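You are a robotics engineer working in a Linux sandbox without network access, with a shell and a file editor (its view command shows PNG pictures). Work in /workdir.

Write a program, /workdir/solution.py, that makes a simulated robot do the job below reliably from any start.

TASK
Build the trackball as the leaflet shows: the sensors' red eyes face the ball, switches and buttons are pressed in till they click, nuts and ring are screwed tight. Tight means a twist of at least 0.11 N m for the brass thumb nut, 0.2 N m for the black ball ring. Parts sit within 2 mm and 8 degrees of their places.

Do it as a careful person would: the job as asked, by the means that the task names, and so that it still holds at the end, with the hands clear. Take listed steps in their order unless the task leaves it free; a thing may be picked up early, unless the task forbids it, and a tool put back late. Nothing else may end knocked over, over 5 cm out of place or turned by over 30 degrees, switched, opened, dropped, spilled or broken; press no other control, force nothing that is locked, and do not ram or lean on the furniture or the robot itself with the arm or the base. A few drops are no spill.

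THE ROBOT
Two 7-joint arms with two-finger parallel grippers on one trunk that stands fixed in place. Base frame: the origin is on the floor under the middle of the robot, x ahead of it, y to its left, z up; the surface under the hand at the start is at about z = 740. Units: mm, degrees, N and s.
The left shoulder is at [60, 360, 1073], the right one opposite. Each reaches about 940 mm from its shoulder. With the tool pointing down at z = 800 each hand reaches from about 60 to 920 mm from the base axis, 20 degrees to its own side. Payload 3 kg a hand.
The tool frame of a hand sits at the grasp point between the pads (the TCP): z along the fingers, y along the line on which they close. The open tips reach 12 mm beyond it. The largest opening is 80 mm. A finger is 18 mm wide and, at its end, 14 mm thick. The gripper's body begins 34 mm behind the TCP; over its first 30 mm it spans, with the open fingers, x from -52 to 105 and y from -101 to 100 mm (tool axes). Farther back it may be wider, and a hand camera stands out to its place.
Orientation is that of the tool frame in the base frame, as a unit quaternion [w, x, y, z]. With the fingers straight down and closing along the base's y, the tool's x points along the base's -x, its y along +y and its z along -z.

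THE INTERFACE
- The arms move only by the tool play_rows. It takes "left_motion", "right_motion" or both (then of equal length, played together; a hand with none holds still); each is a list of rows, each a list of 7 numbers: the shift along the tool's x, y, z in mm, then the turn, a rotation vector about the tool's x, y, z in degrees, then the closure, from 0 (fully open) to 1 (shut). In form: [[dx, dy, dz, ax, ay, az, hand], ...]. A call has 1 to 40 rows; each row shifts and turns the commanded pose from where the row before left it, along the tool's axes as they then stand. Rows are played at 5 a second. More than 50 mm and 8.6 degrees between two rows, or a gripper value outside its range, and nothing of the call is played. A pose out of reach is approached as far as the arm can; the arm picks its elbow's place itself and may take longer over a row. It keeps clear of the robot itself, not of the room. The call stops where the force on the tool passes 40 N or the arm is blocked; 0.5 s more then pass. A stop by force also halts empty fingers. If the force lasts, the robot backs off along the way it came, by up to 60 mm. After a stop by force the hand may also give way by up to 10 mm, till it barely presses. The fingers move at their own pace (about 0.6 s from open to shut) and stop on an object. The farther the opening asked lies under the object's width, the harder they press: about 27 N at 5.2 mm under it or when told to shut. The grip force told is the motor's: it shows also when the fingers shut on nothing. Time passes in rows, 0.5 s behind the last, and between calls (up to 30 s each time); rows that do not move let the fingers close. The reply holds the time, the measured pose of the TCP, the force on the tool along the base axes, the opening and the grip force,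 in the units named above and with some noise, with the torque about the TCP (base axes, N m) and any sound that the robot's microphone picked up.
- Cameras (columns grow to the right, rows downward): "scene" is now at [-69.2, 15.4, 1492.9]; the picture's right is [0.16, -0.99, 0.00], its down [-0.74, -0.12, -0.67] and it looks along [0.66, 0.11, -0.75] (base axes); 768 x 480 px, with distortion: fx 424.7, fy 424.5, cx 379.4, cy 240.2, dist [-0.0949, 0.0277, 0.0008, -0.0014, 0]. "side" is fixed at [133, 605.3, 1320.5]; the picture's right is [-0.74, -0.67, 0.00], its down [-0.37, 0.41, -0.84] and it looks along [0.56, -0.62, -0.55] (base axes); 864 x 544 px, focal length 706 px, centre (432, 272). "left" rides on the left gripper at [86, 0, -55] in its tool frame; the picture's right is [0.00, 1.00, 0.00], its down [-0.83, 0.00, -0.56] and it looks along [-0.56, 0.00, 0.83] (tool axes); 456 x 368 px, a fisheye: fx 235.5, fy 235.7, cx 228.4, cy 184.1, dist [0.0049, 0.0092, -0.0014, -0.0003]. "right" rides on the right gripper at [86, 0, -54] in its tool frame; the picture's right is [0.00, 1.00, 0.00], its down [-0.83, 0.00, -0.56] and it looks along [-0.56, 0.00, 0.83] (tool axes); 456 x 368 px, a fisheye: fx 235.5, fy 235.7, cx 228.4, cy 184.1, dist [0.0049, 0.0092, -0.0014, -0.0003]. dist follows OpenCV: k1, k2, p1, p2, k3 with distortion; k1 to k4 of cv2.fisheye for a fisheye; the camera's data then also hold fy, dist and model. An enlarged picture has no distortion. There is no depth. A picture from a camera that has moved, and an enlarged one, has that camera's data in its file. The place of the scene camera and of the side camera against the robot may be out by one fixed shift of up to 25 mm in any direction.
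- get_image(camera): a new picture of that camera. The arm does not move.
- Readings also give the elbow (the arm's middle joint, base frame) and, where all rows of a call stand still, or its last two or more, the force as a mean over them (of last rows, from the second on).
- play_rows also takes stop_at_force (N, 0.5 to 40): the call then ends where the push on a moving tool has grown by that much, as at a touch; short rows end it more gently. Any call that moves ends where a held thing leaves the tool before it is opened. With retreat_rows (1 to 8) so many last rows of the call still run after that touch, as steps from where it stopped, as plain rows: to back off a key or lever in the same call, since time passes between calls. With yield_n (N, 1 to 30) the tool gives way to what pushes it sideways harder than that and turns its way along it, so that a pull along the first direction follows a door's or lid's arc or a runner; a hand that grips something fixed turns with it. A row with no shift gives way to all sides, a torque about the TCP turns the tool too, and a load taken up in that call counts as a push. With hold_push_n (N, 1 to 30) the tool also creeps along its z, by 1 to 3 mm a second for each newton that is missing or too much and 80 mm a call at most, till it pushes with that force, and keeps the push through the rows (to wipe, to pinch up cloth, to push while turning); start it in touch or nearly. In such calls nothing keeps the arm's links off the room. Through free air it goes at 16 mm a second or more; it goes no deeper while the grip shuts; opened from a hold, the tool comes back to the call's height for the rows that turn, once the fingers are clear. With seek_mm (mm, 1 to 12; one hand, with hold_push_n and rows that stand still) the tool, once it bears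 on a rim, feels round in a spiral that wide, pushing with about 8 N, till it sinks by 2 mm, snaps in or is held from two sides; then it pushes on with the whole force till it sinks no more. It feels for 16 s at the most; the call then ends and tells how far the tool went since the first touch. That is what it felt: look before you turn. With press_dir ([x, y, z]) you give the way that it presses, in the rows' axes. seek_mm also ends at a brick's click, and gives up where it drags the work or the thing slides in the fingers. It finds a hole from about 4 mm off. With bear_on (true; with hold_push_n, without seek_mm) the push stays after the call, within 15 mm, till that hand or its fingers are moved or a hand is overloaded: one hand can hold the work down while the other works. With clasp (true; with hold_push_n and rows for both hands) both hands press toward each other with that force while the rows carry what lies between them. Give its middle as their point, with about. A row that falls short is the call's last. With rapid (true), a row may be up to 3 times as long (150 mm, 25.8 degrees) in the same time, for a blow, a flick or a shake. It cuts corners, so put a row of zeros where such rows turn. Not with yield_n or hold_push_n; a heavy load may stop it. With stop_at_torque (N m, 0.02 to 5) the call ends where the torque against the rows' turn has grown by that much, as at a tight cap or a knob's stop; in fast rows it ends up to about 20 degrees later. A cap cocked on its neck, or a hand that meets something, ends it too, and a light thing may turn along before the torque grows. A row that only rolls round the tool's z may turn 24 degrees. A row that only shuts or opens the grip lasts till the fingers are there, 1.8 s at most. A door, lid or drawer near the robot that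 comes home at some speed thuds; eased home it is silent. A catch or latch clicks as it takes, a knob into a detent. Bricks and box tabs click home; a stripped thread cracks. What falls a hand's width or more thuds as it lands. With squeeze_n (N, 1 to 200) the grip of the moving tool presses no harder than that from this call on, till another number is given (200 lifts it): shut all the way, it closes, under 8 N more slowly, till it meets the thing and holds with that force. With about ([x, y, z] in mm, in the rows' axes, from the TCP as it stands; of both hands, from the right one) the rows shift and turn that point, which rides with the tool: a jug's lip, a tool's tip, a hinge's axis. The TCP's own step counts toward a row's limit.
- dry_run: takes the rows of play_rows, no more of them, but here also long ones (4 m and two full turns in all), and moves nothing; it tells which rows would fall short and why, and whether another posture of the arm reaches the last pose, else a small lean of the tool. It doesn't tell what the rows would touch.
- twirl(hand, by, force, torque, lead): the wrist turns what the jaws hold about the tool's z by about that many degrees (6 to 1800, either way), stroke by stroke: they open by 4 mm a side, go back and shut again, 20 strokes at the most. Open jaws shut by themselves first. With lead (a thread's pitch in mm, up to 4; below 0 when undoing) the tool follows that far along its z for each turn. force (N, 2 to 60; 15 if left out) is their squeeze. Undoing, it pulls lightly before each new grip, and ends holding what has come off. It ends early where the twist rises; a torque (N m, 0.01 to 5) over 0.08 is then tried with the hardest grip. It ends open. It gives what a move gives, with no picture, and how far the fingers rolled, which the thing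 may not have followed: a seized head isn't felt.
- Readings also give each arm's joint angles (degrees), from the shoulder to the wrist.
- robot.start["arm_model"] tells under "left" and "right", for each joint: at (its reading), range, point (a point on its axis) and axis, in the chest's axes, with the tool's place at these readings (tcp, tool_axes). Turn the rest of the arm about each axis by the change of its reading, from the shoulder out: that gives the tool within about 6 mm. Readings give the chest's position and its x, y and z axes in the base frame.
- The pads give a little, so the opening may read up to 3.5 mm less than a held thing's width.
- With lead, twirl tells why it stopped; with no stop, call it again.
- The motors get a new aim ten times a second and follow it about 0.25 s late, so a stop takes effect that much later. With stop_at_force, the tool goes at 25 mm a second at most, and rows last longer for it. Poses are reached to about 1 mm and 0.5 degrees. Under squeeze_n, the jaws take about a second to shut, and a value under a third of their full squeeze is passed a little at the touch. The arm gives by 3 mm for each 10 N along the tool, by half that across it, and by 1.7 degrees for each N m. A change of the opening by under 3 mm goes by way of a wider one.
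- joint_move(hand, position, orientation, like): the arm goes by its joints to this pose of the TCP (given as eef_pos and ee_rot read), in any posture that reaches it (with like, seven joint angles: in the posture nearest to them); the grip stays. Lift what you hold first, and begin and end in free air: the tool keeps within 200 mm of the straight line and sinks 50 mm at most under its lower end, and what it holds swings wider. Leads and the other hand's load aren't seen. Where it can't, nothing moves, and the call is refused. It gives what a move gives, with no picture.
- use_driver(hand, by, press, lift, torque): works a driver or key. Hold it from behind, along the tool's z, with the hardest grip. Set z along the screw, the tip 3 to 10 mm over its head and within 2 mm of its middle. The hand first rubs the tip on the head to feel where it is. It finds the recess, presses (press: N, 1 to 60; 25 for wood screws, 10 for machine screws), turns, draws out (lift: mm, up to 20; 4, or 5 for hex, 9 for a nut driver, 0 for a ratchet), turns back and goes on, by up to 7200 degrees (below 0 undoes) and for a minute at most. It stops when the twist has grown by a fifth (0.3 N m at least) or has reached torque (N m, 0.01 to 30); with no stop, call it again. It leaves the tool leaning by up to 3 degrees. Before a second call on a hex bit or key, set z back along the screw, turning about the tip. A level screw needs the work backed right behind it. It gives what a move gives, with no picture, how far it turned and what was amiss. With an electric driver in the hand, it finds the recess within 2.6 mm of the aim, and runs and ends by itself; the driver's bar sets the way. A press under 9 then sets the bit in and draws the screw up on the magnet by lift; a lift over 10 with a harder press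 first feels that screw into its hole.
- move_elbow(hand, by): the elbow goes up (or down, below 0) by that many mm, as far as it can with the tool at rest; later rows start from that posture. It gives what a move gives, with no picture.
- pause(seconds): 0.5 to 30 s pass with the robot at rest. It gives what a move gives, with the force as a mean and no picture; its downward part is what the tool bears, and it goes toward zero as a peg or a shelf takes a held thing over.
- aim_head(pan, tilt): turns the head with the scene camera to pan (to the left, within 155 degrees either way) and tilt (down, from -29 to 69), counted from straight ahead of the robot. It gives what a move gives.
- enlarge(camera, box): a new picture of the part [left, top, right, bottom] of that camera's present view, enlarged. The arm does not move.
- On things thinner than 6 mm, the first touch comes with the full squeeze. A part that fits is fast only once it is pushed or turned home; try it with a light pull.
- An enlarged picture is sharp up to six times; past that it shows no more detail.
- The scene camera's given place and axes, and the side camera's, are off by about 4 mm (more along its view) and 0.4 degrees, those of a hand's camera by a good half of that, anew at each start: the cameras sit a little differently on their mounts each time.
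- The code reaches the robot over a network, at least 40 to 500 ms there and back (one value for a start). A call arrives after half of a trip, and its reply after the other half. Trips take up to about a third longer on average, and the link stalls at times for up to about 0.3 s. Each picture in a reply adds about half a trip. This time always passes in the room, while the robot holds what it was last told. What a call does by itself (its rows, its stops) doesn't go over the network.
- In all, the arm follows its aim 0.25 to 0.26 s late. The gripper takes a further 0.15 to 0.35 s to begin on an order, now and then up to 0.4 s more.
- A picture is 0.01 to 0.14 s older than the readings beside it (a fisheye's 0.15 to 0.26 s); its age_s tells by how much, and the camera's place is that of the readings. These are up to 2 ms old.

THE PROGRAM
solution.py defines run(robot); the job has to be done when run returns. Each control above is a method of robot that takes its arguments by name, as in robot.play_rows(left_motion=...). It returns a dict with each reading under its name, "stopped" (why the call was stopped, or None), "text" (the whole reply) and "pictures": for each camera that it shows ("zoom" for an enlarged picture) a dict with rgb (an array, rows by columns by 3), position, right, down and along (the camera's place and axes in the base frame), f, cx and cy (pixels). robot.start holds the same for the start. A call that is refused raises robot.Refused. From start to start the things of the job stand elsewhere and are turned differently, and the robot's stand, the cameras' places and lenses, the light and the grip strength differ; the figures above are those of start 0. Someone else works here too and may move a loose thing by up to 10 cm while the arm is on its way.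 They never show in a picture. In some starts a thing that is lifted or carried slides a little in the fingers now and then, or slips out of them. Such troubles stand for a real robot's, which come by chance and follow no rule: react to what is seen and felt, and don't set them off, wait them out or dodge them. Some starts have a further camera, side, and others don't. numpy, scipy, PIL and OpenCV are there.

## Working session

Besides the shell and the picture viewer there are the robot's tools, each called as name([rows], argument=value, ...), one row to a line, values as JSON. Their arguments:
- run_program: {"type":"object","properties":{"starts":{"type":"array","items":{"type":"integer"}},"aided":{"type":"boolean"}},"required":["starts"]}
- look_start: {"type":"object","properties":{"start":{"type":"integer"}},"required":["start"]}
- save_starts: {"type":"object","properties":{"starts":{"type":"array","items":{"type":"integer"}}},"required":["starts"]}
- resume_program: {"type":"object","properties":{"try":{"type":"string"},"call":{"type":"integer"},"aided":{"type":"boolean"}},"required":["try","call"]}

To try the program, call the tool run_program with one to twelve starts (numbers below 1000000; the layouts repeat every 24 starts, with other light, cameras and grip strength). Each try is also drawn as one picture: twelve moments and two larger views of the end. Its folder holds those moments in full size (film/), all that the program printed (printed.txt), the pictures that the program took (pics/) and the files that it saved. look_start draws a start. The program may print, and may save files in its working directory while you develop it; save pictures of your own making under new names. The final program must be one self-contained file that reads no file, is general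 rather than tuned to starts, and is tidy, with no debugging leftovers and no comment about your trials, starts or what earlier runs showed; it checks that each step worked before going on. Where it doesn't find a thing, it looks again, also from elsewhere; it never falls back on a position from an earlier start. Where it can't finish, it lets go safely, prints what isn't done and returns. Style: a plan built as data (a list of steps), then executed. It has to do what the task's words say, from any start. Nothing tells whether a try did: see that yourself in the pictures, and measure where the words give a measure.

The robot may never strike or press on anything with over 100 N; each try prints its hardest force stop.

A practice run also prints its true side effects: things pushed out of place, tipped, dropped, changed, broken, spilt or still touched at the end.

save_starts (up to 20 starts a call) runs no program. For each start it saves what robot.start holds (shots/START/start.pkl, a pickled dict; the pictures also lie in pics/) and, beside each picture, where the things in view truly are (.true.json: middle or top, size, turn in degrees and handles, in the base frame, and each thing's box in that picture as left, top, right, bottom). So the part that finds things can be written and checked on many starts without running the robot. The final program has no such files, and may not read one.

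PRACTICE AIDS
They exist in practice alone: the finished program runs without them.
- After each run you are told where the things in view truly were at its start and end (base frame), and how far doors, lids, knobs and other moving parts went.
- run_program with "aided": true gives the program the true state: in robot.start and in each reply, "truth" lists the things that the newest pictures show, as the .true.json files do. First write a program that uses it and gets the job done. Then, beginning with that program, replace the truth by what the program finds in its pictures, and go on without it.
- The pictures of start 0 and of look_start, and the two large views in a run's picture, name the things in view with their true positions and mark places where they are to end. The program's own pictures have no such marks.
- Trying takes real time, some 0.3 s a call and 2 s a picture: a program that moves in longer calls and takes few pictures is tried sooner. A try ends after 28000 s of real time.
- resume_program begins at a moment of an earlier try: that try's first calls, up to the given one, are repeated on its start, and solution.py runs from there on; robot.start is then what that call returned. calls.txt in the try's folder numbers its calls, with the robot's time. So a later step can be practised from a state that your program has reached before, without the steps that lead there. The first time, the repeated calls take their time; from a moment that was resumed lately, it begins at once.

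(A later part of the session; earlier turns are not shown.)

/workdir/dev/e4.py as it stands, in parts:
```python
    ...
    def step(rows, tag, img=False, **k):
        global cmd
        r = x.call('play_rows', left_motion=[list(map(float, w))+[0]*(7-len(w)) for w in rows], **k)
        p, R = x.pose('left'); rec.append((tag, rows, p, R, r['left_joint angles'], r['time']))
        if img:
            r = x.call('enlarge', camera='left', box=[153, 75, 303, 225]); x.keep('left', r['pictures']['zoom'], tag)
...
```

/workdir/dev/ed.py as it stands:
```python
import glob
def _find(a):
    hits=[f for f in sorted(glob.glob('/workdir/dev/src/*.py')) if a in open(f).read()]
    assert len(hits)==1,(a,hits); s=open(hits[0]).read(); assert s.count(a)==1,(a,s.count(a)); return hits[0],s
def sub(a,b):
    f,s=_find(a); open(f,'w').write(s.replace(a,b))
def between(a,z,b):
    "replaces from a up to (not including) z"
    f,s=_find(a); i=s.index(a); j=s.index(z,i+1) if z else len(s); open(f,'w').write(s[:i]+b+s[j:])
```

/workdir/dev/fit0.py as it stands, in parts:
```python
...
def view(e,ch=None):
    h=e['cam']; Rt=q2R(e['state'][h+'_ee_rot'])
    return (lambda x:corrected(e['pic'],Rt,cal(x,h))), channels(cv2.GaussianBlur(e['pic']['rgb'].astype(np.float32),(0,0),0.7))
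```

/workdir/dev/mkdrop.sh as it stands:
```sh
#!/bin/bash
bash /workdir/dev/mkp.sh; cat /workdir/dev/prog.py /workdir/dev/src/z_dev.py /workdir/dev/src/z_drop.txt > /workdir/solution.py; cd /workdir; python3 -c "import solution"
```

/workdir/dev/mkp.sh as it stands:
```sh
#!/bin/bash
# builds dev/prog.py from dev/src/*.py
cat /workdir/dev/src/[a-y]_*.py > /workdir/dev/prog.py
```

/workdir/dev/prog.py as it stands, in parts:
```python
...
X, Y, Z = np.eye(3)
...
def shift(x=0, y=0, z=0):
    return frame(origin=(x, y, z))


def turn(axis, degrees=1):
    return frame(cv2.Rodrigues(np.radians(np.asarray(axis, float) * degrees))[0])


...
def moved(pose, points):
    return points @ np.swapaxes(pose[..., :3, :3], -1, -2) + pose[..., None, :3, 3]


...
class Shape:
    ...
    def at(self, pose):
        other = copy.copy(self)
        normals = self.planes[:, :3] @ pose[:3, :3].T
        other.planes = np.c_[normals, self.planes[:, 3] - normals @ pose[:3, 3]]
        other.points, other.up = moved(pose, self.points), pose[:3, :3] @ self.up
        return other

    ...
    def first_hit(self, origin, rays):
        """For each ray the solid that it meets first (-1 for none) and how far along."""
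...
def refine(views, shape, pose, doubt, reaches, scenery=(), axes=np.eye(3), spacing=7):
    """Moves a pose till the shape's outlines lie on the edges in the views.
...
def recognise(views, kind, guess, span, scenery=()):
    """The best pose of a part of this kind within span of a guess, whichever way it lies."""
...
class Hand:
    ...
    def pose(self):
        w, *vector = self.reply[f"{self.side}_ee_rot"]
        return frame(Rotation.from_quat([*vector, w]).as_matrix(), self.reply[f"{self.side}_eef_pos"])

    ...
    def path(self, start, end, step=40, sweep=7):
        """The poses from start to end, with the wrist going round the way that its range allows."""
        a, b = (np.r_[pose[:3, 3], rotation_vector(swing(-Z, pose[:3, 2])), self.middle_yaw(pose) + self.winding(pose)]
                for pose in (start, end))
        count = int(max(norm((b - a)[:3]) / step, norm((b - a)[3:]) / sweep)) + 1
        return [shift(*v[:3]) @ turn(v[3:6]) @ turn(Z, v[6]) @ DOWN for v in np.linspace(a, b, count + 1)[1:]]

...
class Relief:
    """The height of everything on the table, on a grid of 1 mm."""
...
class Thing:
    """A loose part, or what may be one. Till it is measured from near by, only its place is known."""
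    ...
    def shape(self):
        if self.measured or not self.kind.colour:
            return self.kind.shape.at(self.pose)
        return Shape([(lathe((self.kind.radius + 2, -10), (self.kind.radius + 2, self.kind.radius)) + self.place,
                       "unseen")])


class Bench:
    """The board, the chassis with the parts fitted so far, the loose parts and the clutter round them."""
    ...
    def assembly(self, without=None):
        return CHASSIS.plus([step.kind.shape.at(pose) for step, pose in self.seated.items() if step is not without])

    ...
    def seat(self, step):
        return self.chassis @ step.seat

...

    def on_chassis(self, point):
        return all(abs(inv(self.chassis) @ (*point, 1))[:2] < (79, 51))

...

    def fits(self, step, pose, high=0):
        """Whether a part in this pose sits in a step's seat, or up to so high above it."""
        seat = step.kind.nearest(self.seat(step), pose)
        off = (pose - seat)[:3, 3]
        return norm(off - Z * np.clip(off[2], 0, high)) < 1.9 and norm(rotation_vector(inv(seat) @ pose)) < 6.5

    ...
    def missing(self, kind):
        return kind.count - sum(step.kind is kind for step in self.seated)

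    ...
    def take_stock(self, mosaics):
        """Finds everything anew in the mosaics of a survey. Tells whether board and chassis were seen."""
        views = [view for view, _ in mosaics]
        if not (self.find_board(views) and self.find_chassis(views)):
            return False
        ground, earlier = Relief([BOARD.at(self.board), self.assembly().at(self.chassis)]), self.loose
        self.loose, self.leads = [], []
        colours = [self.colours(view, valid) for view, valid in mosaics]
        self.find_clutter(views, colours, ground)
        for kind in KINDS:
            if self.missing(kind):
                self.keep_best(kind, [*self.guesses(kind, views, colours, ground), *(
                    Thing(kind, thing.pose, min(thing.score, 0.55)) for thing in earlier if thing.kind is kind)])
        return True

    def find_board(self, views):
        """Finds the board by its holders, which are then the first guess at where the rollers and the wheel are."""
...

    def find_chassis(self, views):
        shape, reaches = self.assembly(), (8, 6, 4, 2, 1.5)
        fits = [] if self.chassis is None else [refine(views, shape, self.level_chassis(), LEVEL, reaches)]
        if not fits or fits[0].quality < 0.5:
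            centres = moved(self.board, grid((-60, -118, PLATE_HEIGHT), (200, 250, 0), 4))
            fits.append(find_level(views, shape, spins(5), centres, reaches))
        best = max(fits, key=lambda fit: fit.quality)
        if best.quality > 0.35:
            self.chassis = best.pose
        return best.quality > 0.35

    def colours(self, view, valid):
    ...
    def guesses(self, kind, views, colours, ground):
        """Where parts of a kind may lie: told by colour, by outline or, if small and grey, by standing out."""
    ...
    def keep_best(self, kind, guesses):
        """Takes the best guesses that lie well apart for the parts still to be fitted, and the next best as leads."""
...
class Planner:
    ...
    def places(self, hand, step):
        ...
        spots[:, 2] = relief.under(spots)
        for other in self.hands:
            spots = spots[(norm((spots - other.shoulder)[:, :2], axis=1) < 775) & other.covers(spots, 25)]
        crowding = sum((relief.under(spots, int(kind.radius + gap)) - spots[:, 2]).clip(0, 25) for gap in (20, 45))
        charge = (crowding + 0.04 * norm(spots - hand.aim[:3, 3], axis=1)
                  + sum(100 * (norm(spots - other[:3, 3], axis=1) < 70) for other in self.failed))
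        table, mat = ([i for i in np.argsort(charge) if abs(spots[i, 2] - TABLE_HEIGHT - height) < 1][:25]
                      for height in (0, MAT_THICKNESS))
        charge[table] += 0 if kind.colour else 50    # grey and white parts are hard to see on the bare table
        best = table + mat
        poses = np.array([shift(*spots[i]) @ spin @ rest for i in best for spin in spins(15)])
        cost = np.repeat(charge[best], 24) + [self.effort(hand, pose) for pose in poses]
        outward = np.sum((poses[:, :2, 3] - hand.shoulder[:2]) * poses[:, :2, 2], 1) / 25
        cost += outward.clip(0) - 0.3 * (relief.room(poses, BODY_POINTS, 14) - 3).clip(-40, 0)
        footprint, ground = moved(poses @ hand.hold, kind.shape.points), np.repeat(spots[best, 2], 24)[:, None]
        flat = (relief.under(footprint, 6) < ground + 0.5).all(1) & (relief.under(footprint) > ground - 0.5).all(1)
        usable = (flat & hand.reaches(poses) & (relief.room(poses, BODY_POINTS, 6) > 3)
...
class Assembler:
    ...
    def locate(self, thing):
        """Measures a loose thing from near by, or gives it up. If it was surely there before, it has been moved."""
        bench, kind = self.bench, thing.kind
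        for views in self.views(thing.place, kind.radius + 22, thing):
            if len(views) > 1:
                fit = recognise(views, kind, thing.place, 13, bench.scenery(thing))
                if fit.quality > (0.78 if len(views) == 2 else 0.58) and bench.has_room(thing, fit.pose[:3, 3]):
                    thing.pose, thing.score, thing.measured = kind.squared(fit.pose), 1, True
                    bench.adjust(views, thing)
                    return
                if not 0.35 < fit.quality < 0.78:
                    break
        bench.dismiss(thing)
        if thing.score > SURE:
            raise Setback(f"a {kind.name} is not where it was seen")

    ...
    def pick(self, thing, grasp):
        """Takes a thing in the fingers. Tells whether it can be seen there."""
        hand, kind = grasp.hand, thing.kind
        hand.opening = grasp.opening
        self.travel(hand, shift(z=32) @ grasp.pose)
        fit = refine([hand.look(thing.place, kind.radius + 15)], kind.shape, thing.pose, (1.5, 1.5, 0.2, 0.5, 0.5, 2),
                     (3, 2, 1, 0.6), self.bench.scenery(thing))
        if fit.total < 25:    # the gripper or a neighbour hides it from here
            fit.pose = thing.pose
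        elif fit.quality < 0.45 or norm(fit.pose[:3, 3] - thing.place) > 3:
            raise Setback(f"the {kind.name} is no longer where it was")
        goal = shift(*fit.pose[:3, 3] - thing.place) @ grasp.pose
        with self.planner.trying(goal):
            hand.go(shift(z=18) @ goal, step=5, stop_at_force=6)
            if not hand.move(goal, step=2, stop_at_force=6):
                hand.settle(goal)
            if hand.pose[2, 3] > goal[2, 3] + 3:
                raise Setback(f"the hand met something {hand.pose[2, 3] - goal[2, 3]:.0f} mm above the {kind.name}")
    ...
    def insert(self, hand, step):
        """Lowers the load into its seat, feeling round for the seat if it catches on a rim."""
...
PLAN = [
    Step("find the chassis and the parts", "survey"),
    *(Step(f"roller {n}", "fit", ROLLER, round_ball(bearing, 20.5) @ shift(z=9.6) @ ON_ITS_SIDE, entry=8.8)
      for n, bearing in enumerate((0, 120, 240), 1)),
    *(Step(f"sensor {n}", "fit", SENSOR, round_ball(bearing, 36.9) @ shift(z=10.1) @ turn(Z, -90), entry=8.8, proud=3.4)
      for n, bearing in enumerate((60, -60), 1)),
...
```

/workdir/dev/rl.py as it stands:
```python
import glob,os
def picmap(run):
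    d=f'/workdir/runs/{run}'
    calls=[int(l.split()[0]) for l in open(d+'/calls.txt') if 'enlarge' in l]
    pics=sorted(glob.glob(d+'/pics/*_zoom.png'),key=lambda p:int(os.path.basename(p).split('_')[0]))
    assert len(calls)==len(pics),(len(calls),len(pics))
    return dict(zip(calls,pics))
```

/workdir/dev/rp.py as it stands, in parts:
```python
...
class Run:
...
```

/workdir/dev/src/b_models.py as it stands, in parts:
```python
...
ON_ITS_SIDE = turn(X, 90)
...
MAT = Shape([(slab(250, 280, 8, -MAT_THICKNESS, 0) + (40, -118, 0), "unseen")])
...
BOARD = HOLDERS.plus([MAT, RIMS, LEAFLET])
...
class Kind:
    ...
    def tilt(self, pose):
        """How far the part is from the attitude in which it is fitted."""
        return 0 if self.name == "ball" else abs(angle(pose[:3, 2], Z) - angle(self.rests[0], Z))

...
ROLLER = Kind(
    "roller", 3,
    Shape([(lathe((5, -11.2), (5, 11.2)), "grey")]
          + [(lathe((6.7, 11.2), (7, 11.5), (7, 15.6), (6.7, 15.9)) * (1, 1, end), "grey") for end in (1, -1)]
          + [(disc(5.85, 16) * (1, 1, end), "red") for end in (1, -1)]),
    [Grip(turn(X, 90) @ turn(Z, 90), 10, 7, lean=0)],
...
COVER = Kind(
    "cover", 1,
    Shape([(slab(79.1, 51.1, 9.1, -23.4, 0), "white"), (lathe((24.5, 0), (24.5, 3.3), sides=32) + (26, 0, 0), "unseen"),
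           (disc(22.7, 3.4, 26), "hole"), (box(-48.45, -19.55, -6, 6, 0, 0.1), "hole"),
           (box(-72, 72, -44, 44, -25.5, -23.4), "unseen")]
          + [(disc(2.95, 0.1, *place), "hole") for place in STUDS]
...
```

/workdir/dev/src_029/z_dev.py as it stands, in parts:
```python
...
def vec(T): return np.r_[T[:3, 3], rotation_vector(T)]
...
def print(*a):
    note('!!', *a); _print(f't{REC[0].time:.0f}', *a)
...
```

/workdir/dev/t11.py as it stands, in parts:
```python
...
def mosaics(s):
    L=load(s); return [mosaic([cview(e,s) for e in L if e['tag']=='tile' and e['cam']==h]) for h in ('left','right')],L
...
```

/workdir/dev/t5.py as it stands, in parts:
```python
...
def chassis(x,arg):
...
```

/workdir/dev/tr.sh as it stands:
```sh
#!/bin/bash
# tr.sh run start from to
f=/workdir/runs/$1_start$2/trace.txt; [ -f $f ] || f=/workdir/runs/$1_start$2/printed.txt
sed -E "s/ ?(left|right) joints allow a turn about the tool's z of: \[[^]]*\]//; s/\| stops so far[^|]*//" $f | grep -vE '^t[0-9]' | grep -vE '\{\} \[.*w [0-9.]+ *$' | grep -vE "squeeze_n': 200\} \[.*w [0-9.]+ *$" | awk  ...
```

```bash
cd /workdir/dev; ./tr.sh 029 89 134 158 220; cat pm2.py; python3 pm2.py 029_start89 154 156 158 177 179 181
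```

```text
[134 t234]   recognise roller 2 q0.78 [643.36 -41.72 771.07] tilt 22
[136 t238]   recognise roller 3 q0.81 [643.44 -41.75 771.04] tilt 21
[137 t238]   grasp right c102 [626.56 -39.18 787.09] tilt15 wind-75 w15 op24 direct False
[140 t246]      r {'stop_at_force': 6} [626.7, -38.7, 805.0] F [-0.2, -0.1, -0.6] Tz 0.02 w 24.1 
[141 t249]      r {'stop_at_force': 6} [626.7, -39.9, 788.1] F [-0.6, 0.3, 0.3] Tz 0.04 w 24.1 
[142 t250]      r {'stop_at_force': 4} [626.6, -38.5, 786.7] F [-0.4, -0.2, -0.9] Tz 0.0 w 24.1 
[144 t253]      r {'stop_at_force': 3.5} [626.2, -38.7, 795.1] F [-0.4, -0.8, 0.7] Tz 0.01 w 12.9 
[146 t255]   load True q0.92 [-20.26  -4.7   10.21] w 12.9 tilt 22.8
[149 t268]      r {'stop_at_force': 6} [413.3, 82.9, 767.8] F [-0.5, -0.1, -0.6] Tz -0.02 w 12.9 
[150 t271]      r {'stop_at_force': 4} [412.6, 81.7, 754.4] F [-0.6, 0.8, 0.4] Tz -0.02 w 12.9 stopped in row 8 (right hand): the force 
[152 t273]   put down [431.84  71.12 747.  ]
[156 t280]   recognise roller 2 q0.61 [429.9   68.56 746.27] tilt 0
[158 t284]   recognise roller 3 q0.57 [429.96  68.7  746.39] tilt 0
[158 t284] !! roller 3: a roller is not where it was seen
[158 t284] == recover roller 3
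import sys,cv2,numpy as np
from rl import picmap
run=sys.argv[1]; ims=[]; PM=picmap(run)
for n in sys.argv[2:]:
    im=cv2.imread(PM[int(n)]); im=cv2.resize(im,(456,456)); cv2.putText(im,n,(3,16),0,.55,(0,255,255),1,cv2.LINE_AA); ims.append(im)
c=3 if len(ims) in (3,5,6,9) else min(4,len(ims))
while len(ims)%c: ims.append(ims[0]*0)
cv2.imwrite('/tmp/m.png',np.vstack([np.hstack(ims[i:i+c]) for i in range(0,len(ims),c)]))
```

View /tmp/m.png

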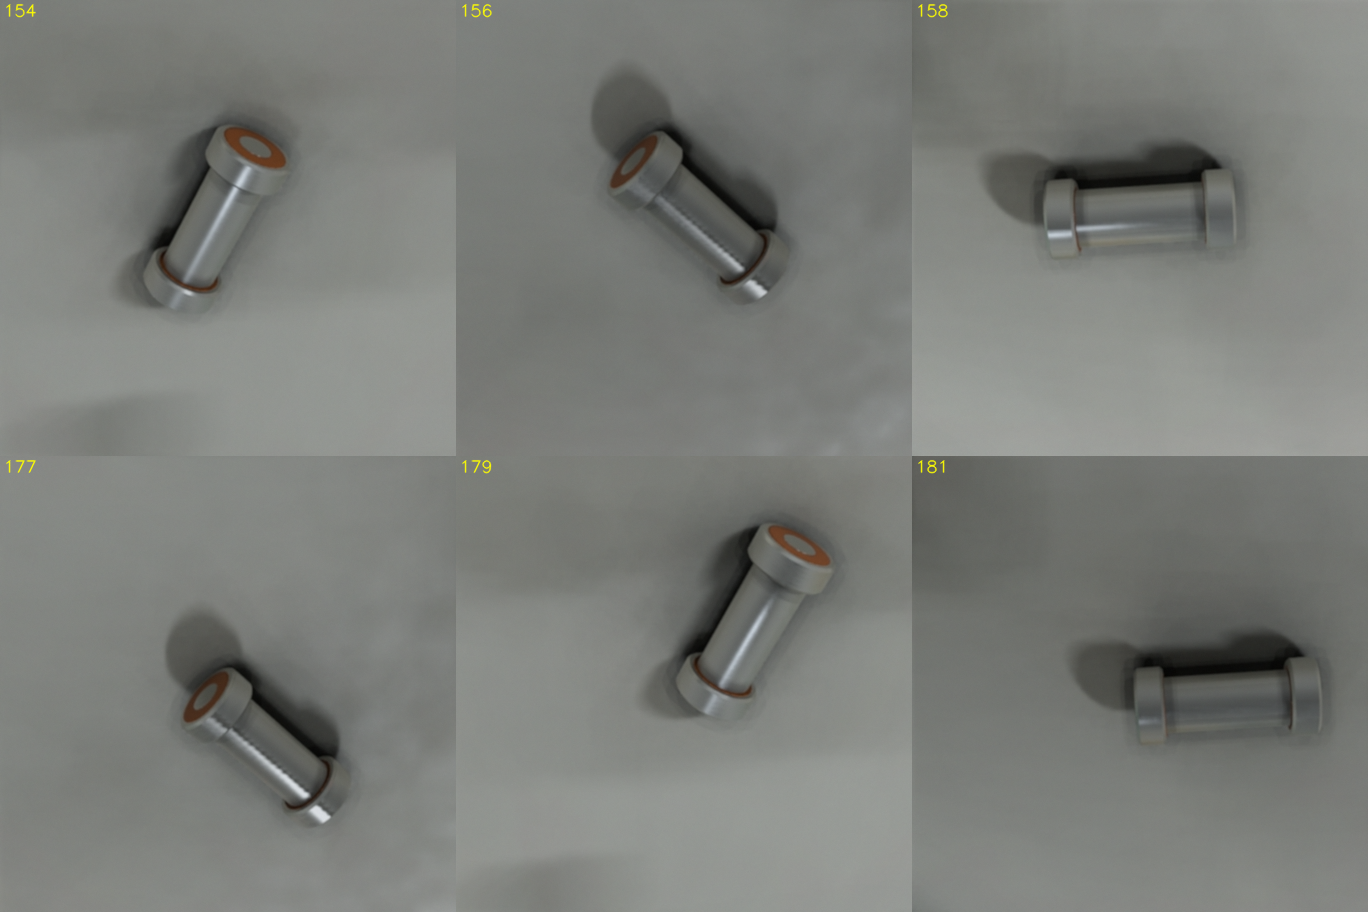

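```bash
cd /workdir/dev; cat > t62.py <<'EOF'
from rp import *
run,n=sys.argv[1],int(sys.argv[2])
r=Run(run); M=r.mosaics(n)
cv2.imwrite('/tmp/m.png',np.hstack([v.rgb[100:800,150:950] for v,_ in M])[...,::-1].clip(0,255).astype(np.uint8))
print([ (t['name'],t['centre'],t['tilt'],t.get('turn')) for e in r.log[n-8:n+1] if isinstance(e[2],dict) for t in e[2].get('truth',[]) if 'cover' in t['name']][:1])
EOF
python3 t62.py 029_start86 370; ./tr.sh 029 87 395 480 200 | grep -n "cover" | head -40
```

```text
[('trackball cover', [671.0, -24.0, 798.0], 9, None)]
1:[400 t753]   recognise cover 2 q0.20 [817.24 110.85 761.46] tilt 9
2:[405 t764]   recognise cover 2 q0.20 [882.33 241.64 760.21] tilt 12
3:[409 t773]   recognise cover 2 q0.15 [735.56 230.61 762.29] tilt 16
4:[413 t781]   recognise cover 2 q0.09 [695.03 132.31 752.09] tilt 1
5:[418 t794]   recognise cover 2 q0.24 [ 641.92 -174.53  769.  ] tilt 14
6:[418 t794] !! cover: no loose cover is to be seen
7:[418 t794] == recover cover
8:[428 t802] stock True [681.48  20.7  759.4   -0.     0.    -0.05] [('cover', 656, -96, 0.36), ('ball', 831, 82, 0.59), ('ring', 770, -116, 0.6), ('button', 488, 206, 0.98), ('button', 784, 314, 0.62),
9:[428 t802] MISS cover [646.0, -85.0, 776.0] tilt 11
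10:[428 t802] == fit cover
11:[433 t824]   recognise cover 2 q0.98 [646.09 -87.27 787.  ] tilt 11
21:[453 t860]   recognise cover 2 q0.91 [ 655.73 -129.89  772.76] tilt 0
37:[474 t901]   sits cover True q0.93 219 [ 0.02  0.06  0.13 -0.25 -0.1  -0.01]
```

View /tmp/m.png

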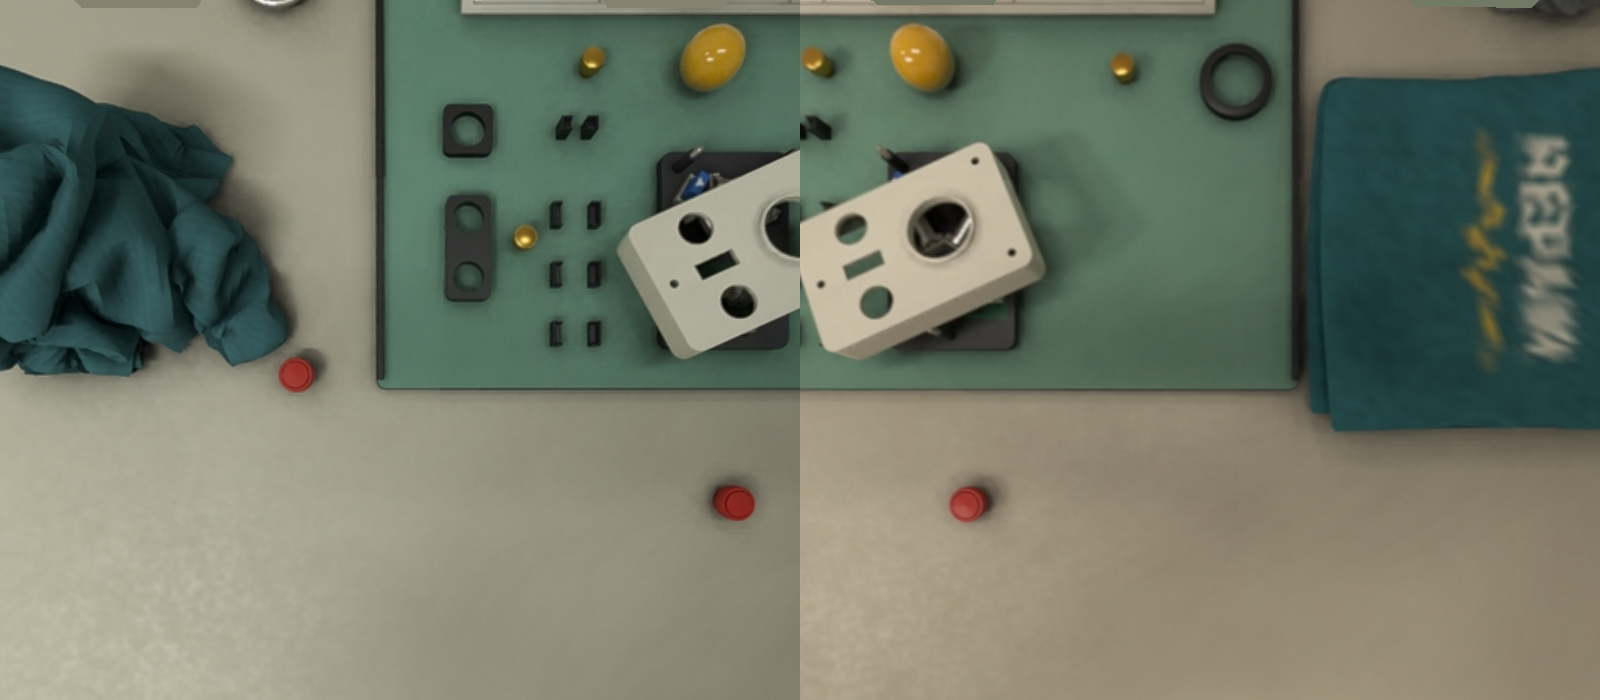

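```bash
cd /workdir/dev; cat > t63.py <<'EOF'
from rp import *
import re
r=Run('029_start89')
vs=[r.view(n) for n in (154,156,158)]
f=recognise(vs,ROLLER,np.array([431,71,747.]),13); print(f.quality,f.pose[:3,3])
for n in (154,156,158,177,179,181):
    g=refine([r.view(n)],ROLLER.shape,f.pose,(1.5,1.5,.2,.5,.5,2),(3,2,1,.6)); print(n,round(g.quality,2),g.total,g.pose[:3,3].round(1))
for run in ('029_start86','029_start87','029_start95','029_start88','029_start84'):
    r=Run(run); ch=None; after=False; k=0
    for l in open(f'/workdir/runs/{run}/trace.txt'):
        if 'DROP cover' in l: after=True
        m=re.match(r'\[(\d+) t\d+\] stock (True|False)( \[([^\]]*)\])?',l)
        if not m: continue
        if m[4]: ch=np.array(m[4].split(),float)[:3]
        if not after and k: continue
        k+=1
        if k>4: break
        n=int(m[1]); V=[v for v,_ in r.mosaics(n)]; t0=time.time(); f=recognise(V,COVER,ch+35*Z,120)
        T=[(t['centre'],t['tilt']) for e in r.log[n-8:n+1] if isinstance(e[2],dict) for t in e[2].get('truth',[]) if 'cover' in t['name']][:1]
        print(run,n,ch,f'q{f.quality:.2f}',f.pose[:3,3].round(1),round(COVER.tilt(f.pose)),f'{time.time()-t0:.1f}s',T)
EOF
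python3 t63.py
```

```text
0.5678571428571428 [430.01  68.56 746.46]
154 0.58 99 [429.7  68.8 746.5]
156 0.58 99 [429.9  68.5 746.5]
158 0.49 79 [429.9  68.7 746.5]
177 0.59 93 [430.   68.7 746.5]
179 0.64 100 [429.8  69.  746.5]
181 0.46 78 [430.   68.7 746.5]
029_start86 12 [683.33 -30.93 759.39] q0.15 [694.3  11.1 774.3] 6 0.6s [([603.0, -197.0, 762.0], 0)]
029_start86 370 [682.88 -30.21 759.39] q0.80 [673.1 -23.5 808.1] 9 0.6s [([671.0, -24.0, 798.0], 9)]
029_start86 380 [682.88 -30.21 759.39] q0.73 [672.7 -23.9 808.6] 9 0.9s [([671.0, -24.0, 798.0], 9)]
029_start86 390 [682.88 -30.21 759.39] q0.68 [673.  -23.3 809.1] 9 0.6s [([671.0, -24.0, 798.0], 9)]
029_start87 12 [682.35  20.1  759.4 ] q0.42 [660.2 -80.6 773.9] 1 0.9s [([631.0, -142.0, 762.0], 0)]
029_start87 387 [681.44  20.93 759.4 ] q0.89 [646.  -86.4 787.4] 11 1.0s [([646.0, -85.0, 776.0], 11)]
029_start87 428 [681.48  20.7  759.4 ] q0.87 [645.7 -86.6 787.4] 11 0.9s [([646.0, -85.0, 776.0], 11)]
029_start87 807 [682.39  20.95 759.39] q0.68 [682.6  21.1 784.7] 0 0.8s [([682.0, 21.0, 774.0], 0)]
029_start95 12 [683.25 -29.61 759.4 ] q0.27 [ 663.7 -151.3  798.6] 9 0.7s [([668.0, -180.0, 762.0], 0)]
029_start95 360 [683.2  -29.03 759.39] q0.32 [ 667.3 -149.8  797.3] 8 1.0s [([667.0, -179.0, 762.0], 0)]
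029_start95 381 [683.64 -29.07 759.4 ] q0.22 [659.3  77.3 772.7] 13 0.7s [([665.0, -242.0, 762.0], 0)]
029_start88 12 [631.27  20.96 759.42] q0.33 [ 607.7 -100.2  805.9] 4 1.0s [([618.0, -130.0, 762.0], 0)]
029_start84 12 [683.69 -79.65 759.39] q0.21 [ 645.7 -197.6  813.4] 4 0.9s [([645.0, -240.0, 762.0], 0)]
```

```bash
cd /workdir/dev; cat > /tmp/e2.py <<'EOF'
from ed import *
sub('''        views = [view for view, _ in mosaics]
        if not (self.find_board(views) and self.find_chassis(views)):
            return False
''','''        views = [view for view, _ in mosaics]
        fallen = self.fallen_cover(views)
        if not (self.find_board(views) and self.find_chassis(views, hidden=bool(fallen))):
            return False
''')
sub('''        ground, earlier = Relief([BOARD.at(self.board), self.assembly().at(self.chassis)]), self.loose
        self.loose, self.leads = [], []
''','''        ground = Relief([BOARD.at(self.board), self.assembly().at(self.chassis)])
        hints = fallen + [Thing(thing.kind, thing.pose, min(thing.score, 0.55)) for thing in self.loose]
        self.loose, self.leads = [], []
''')
sub('''                self.keep_best(kind, [*self.guesses(kind, views, colours, ground), *(
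                    Thing(kind, thing.pose, min(thing.score, 0.55)) for thing in earlier if thing.kind is kind)])
        return True
''','''                self.keep_best(kind, self.guesses(kind, views, colours, ground)
                               + [thing for thing in hints if thing.kind is kind])
        return True

    def fallen_cover(self, views):
        """The loose cover, in a list, if it lies on or against the chassis."""
        if self.chassis is None or not self.missing(COVER):
            return []
        fit = recognise(views, COVER, self.chassis[:3, 3] + 35 * Z, 120)
        return [Thing(COVER, fit.pose, fit.quality)] if fit.quality > 0.55 else []
''')
sub('''    def find_chassis(self, views):
''','''    def find_chassis(self, views, hidden):
        """Finds the chassis. If it is hidden, it is taken to be where it was till it comes in sight again."""
''')
sub('''        if best.quality > 0.35:
            self.chassis = best.pose
        return best.quality > 0.35
''','''        if best.quality > (0.5 if hidden else 0.35):
            self.chassis = best.pose
        return hidden or best.quality > 0.35
''')
between('''    def on_chassis(self, point):''','''    def fits(self, step, pose, high=0):''','''    def on_chassis(self, points, margin=0):
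        return np.all(abs(moved(inv(self.chassis), np.atleast_2d(points))[:, :2]) < np.array([79, 51]) - margin, 1)

    def faintness(self, thing):
        """How much of its outline a part without a clear colour loses, if it lies on the bare table."""
        under, _ = MAT.at(self.board).first_hit(thing.place + 50 * Z, -Z[None])
        return 0.13 if under[0] < 0 and not thing.kind.colour else 0

    def has_room(self, thing, pose):
        """Whether a thing can be in a pose: not on the spot of one that is known, nor deep inside the work."""
        place, corners = pose[:3, 3], moved(pose, thing.kind.shape.points)
        known = [other.place for other in self.loose if other.measured] + [
            self.seat(step)[:3, 3] for step in self.seated if step.kind is thing.kind]
        floor = Relief([self.assembly().at(self.chassis)]).under(place) - 0.7 * thing.kind.radius
        sunk = self.on_chassis(corners, 6) & (corners[:, 2] < self.PLATE - 4)
        return place[2] > floor and not sunk.any() and all(norm(other - place) > 6 for other in known)

''')
sub('''                if fit.quality > (0.78 if len(views) == 2 else 0.58) and bench.has_room(thing, fit.pose[:3, 3]):
''','''                enough = 0.78 if len(views) == 2 else 0.58 - bench.faintness(thing)
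                if fit.quality > enough and bench.has_room(thing, fit.pose):
''')
sub('''        elif fit.quality < 0.45 or norm(''','''        elif fit.quality < 0.45 - self.bench.faintness(thing) or norm(''')
sub('''charge[table] += 0 if kind.colour else 50 ''','''charge[table] += 0 if kind.colour else 90 ''')
EOF
python3 - <<'EOF'
import sys; sys.path.insert(0,'/workdir/dev'); exec(open('/tmp/e2.py').read())
EOF
grep -n "on_chassis\|has_room\|find_chassis" src/*.py src/z_drop.txt; cat tl.py | head -30
```

```text
src/e_bench.py:104:    def on_chassis(self, points, margin=0):
src/e_bench.py:112:    def has_room(self, thing, pose):
src/e_bench.py:118:        sunk = self.on_chassis(corners, 6) & (corners[:, 2] < self.PLATE - 4)
src/e_bench.py:147:        if not (self.find_board(views) and self.find_chassis(views, hidden=bool(fallen))):
src/e_bench.py:185:    def find_chassis(self, views, hidden):
src/g_assembler.py:163:                if fit.quality > enough and bench.has_room(thing, fit.pose):
src/g_assembler.py:216:            strays = [thing for thing in bench.loose if bench.on_chassis(thing.place)]
src/g_assembler.py:259:            if self.bench.on_chassis(thing.place):
import sys, pickle, time; sys.path.insert(0,'/workdir/dev')
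from prog import *
np.set_printoptions(precision=2, suppress=True, linewidth=200)
def load(s, run='016'): return pickle.load(open(f'/workdir/runs/{run}_start{s}/log.pkl','rb'))
def toolpose(e):
    h=e['cam']; q=e['state'][h+'_ee_rot']
    return frame(Rotation.from_quat([*q[1:],q[0]]).as_matrix(), e['state'][h+'_eef_pos'])
def campose(pic):
    R=np.c_[pic['right'],pic['down'],pic['along']]
    return frame(Rotation.from_matrix(R).as_matrix(), pic['position'])
def rawview(e, fix=np.eye(4), blockers=()):
    p=e['pic']; return View(p['rgb'], campose(p)@fix, p['f'], (p['cx']-.5,p['cy']-.5), blockers)
def draw(view, shape, scenery=(), scale=1, spacing=5, im=None, col=(0,0,255)):
    if im is None: im=cv2.resize(np.ascontiguousarray(view.rgb[...,::-1]).clip(0,255).astype(np.uint8),None,fx=scale,fy=scale,interpolation=cv2.INTER_CUBIC)
    P,n,w=outline(view,shape,[*view.blockers,*scenery],spacing)
    if len(P):
        uv=view.project(P); off,ok=find_edges(view,uv,n,w,3); good=ok&(abs(off)<0.8+0.2*view.scale(P))
        for p,g in zip(uv,good): cv2.circle(im,tuple(np.round(((p+.5)*scale-.5)*16).astype(int)),14,(0,255,0) if g else col,-1,cv2.LINE_AA,4)
    return im
def sheet(ims, cols, path='/tmp/m.png', size=None):
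    ims=[cv2.resize(i,(size,size),interpolation=cv2.INTER_AREA) if size else i for i in ims]
    while len(ims)%cols: ims.append(ims[0]*0)
    cv2.imwrite(path,np.vstack([np.hstack(ims[i:i+cols]) for i in range(0,len(ims),cols)]))
def label(im,t): cv2.putText(im,t,(3,16),0,.55,(0,255,255),1,cv2.LINE_AA); return im
def vec(T): return np.r_[T[:3,3],rotation_vector(T)]
def chassis_truth(L):
    w=[t for e in L[:12] for t in e['state'].get('truth',[]) if 'wheel' in t['name']][0]
    return shift(w['centre'][0]-98.7,w['centre'][1]-118,759.4)
def hulldist(uv, pts):
    h=uv[cv2.convexHull(uv.astype(np.float32),returnPoints=False)[:,0]]
```

```bash
cd /workdir/dev; python3 - <<'EOF'
import sys; sys.path.insert(0,'/workdir/dev')
from ed import *
sub('np.atleast_2d(points))','points)')
EOF
sh mkp.sh; for r in 026 028 029; do echo $r; for f in /workdir/runs/${r}_start*/trace.txt; do grep -o "('ring', [^)]*)" $f | awk -F', ' '{printf "%s ", $4}' | tr -d ')'; echo -n "| "; done; echo; done
```

```text
026
0.49 0.53 0.59 0.68 | 0.95 0.94 | 0.6 0.63 | 0.94 0.91 | 0.94 | 0.68 0.63 | 0.95 | 0.56 0.74 | 0.93 | 0.51 | 0.63 | 0.52 | 
028
0.56 0.61 0.56 0.57 0.55 0.55 0.55 0.59 | 0.69 0.95 0.93 | 0.51 0.51 0.51 0.95 | 0.91 0.95 0.91 0.9 0.55 0.24 | 0.72 0.95 0.73 0.94 0.94 | 0.66 0.63 0.61 0.65 0.68 0.75 | 0.6 0.64 0.56 0.55 0.74 0.63 0.55 0.25 0.3 0.14 0.02 0.13 | 0.68 0.73 0.59 0.55 0.74 0.62 0.55 0.7 0.55 0.55 | 0.91 0.91 0.67 0.88 0.72 | 0.49 0.53 0.53 0.53 0.66 0.55 0.65 0.55 0.69 | 0.49 0.63 0.64 0.55 0.68 | 0.56 0.55 0.95 0.55 0.55 0.69 0.7 0.61 0.55 0.21 0.28 0.21 -0.17 0.06 | 
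029
0.53 0.67 0.67 0.61 0.62 0.6 | 0.95 0.96 0.97 0.94 0.96 | 0.47 0.47 0.49 | 0.7 0.96 0.95 0.94 0.55 0.6 0.67 | 0.71 0.96 0.7 0.95 0.96 0.55 | 0.52 0.65 0.6 0.95 0.63 0.67 0.95 0.7 0.58 0.95 | 0.96 0.67 0.59 0.94 | 0.69 0.62 0.65 | 0.93 0.94 0.93 0.96 0.67 0.71 0.92 | 0.58 0.55 0.7 0.67 0.86 | 0.71 0.65 0.68 | 0.9 0.55 0.55 0.55 | 
```

```bash
cd /workdir/dev; cat > t64.py <<'EOF'
from rp import *
for run,ns in (('029_start86',(370,380,390)),('029_start87',(387,))):
    r=Run(run); b=Bench(); print(b.take_stock(r.mosaics(12)))
    for s in PLAN[1:9]: b.seated[s]=s.seat
    for n in ns:
        t0=time.time(); ok=b.take_stock(r.mosaics(n)); print(run,n,ok,f'{time.time()-t0:.1f}s',vec(b.chassis),[(t.kind.name,t.place.round(),round(t.score,2)) for t in b.loose])
    c=[t for t in b.loose if t.kind is COVER][0]; print(b.on_chassis(c.place), b.has_room(c,c.pose), b.faintness(c), [ (t.kind.name,b.faintness(Thing(ROLLER,t.pose))) for t in b.loose])
r=Run('029_start89'); b=Bench(); b.take_stock(r.mosaics(12))
for s in PLAN[1:3]: b.seated[s]=s.seat
for n in (170,209,249):
    b.loose=[]; b.take_stock(r.mosaics(n)); print(n,[(t.place.round(),round(t.score,2)) for t in b.loose+b.leads if t.kind is ROLLER])
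print(b.has_room(Thing(ROLLER,None),shift(600.2,-2.97,758.35)@ON_ITS_SIDE), b.has_room(Thing(ROLLER,None),shift(643.4,-41.7,771)@turn(Y,20)@ON_ITS_SIDE))
EOF
python3 t64.py; python3 t62.py 029_start89 209
```

```text
True
029_start86 370 True 18.8s [683.33 -30.93 759.39   0.     0.    -0.01] [('cover', array([673., -24., 808.]), 0.8), ('ball', array([834., -10., 764.]), np.float64(0.68)), ('ring', array([ 821., -260.,  752.]), 0.5), ('button', array([585., 315., 751.]), np.float64(0.95)), ('button', array([480., -42., 751.]), np.float64(0.85)), ('nut', array([695., 130., 755.]), np.float64(0.92)), ('nut', array([ 831., -167.,  755.]), np.float64(0.8)), ('nut', array([837.,  76., 755.]), np.float64(0.73))]
029_start86 380 True 18.3s [683.33 -30.93 759.39   0.     0.    -0.01] [('cover', array([673., -24., 809.]), 0.72), ('ball', array([834., -10., 764.]), 0.55), ('ring', array([ 820., -256.,  752.]), 0.95), ('button', array([480., -41., 751.]), np.float64(0.9)), ('button', array([584., 315., 751.]), np.float64(0.83)), ('nut', array([695., 131., 755.]), np.float64(0.82)), ('nut', array([ 835., -167.,  755.]), np.float64(0.59)), ('nut', array([839.,  76., 755.]), np.float64(0.58))]
029_start86 390 True 17.2s [683.33 -30.93 759.39   0.     0.    -0.01] [('cover', array([672., -24., 809.]), 0.66), ('ball', array([834., -10., 764.]), 0.55), ('ring', array([ 821., -257.,  752.]), 0.96), ('button', array([584., 314., 751.]), np.float64(0.98)), ('button', array([480., -40., 751.]), np.float64(0.67)), ('nut', array([695., 128., 755.]), np.float64(0.8)), ('nut', array([ 832., -164.,  755.]), np.float64(0.68)), ('nut', array([839.,  72., 755.]), np.float64(0.59))]
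[ True] True 0 [('cover', 0), ('ball', 0), ('ring', 0), ('button', 0.13), ('button', 0.13), ('nut', 0), ('nut', 0), ('nut', 0)]
True
029_start87 387 True 6.0s [681.44  20.93 759.4   -0.     0.     0.02] [('cover', array([646., -86., 787.]), 0.9), ('ball', array([827.,  82., 764.]), np.float64(0.73)), ('ring', array([ 770., -120.,  752.]), 0.67), ('button', array([487., 205., 751.]), np.float64(0.96)), ('button', array([786., 320., 751.]), np.float64(0.8)), ('nut', array([ 733., -217.,  755.]), np.float64(0.92)), ('nut', array([ 774., -196.,  755.]), np.float64(0.88)), ('nut', array([557.,  -2., 748.]), np.float64(0.82))]
[False] True 0 [('cover', 0), ('ball', 0), ('ring', 0), ('button', 0.13), ('button', 0.13), ('nut', 0), ('nut', 0), ('nut', 0.13)]
170 [(array([ 531., -159.,  755.]), np.float64(0.33)), (array([421.,  76., 748.]), np.float64(0.33)), (array([439.,  56., 748.]), np.float64(0.31)), (array([ 530., -217.,  755.]), np.float64(0.28)), (array([ 530., -199.,  755.]), np.float64(0.28)), (array([544., 144., 755.]), np.float64(0.25))]
209 [(array([506.,  88., 748.]), np.float64(0.27)), (array([443.,  53., 748.]), np.float64(0.26)), (array([599.,  10., 772.]), np.float64(0.24)), (array([ 675., -237.,  755.]), np.float64(0.24)), (array([ 572., -238.,  755.]), np.float64(0.23)), (array([427.,  80., 748.]), np.float64(0.21))]
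249 [(array([439.,  56., 748.]), np.float64(0.3)), (array([597., -58., 772.]), np.float64(0.29)), (array([ 642., -292.,  755.]), np.float64(0.27)), (array([ 674., -237.,  755.]), np.float64(0.27)), (array([ 531., -156.,  755.]), np.float64(0.27)), (array([ 531., -205.,  755.]), np.float64(0.25))]
False True
[('trackball cover', [618.0, -180.0, 762.0], 0, None)]
```

View /tmp/m.png

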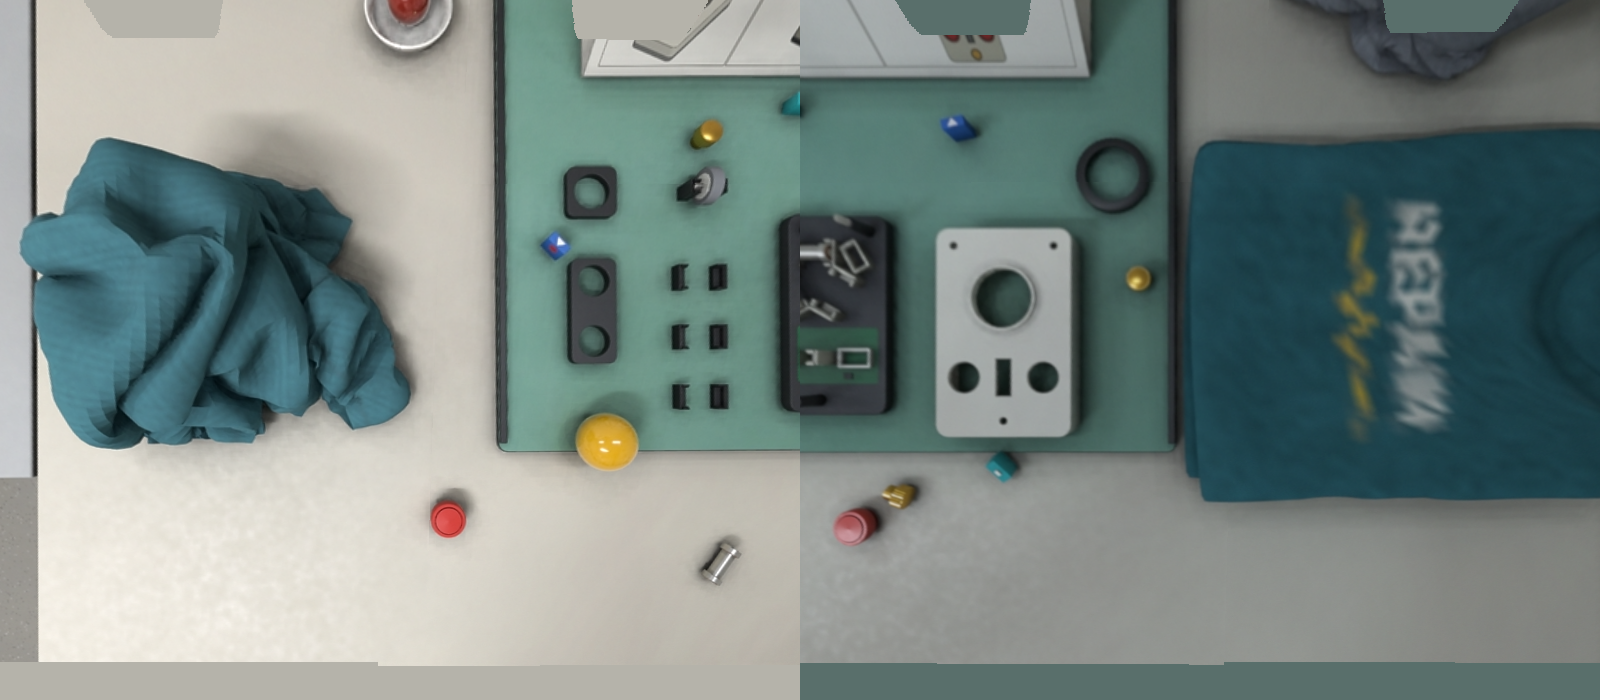

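```bash
cd /workdir/dev; sed -i 's/^CHANCE = .*/CHANCE = dict(roller=.3, wheel=.35, sensor=.1, switch=.1, cover=.75, nut=.15, ball=.45, ring=.35, button=.3)/' src/z_drop.txt; bash mkdrop.sh; cp -r src src_030; awk 'length>120 {print FILENAME":"FNR": "length": "$0}' prog.py
```

```text
(no output)
```

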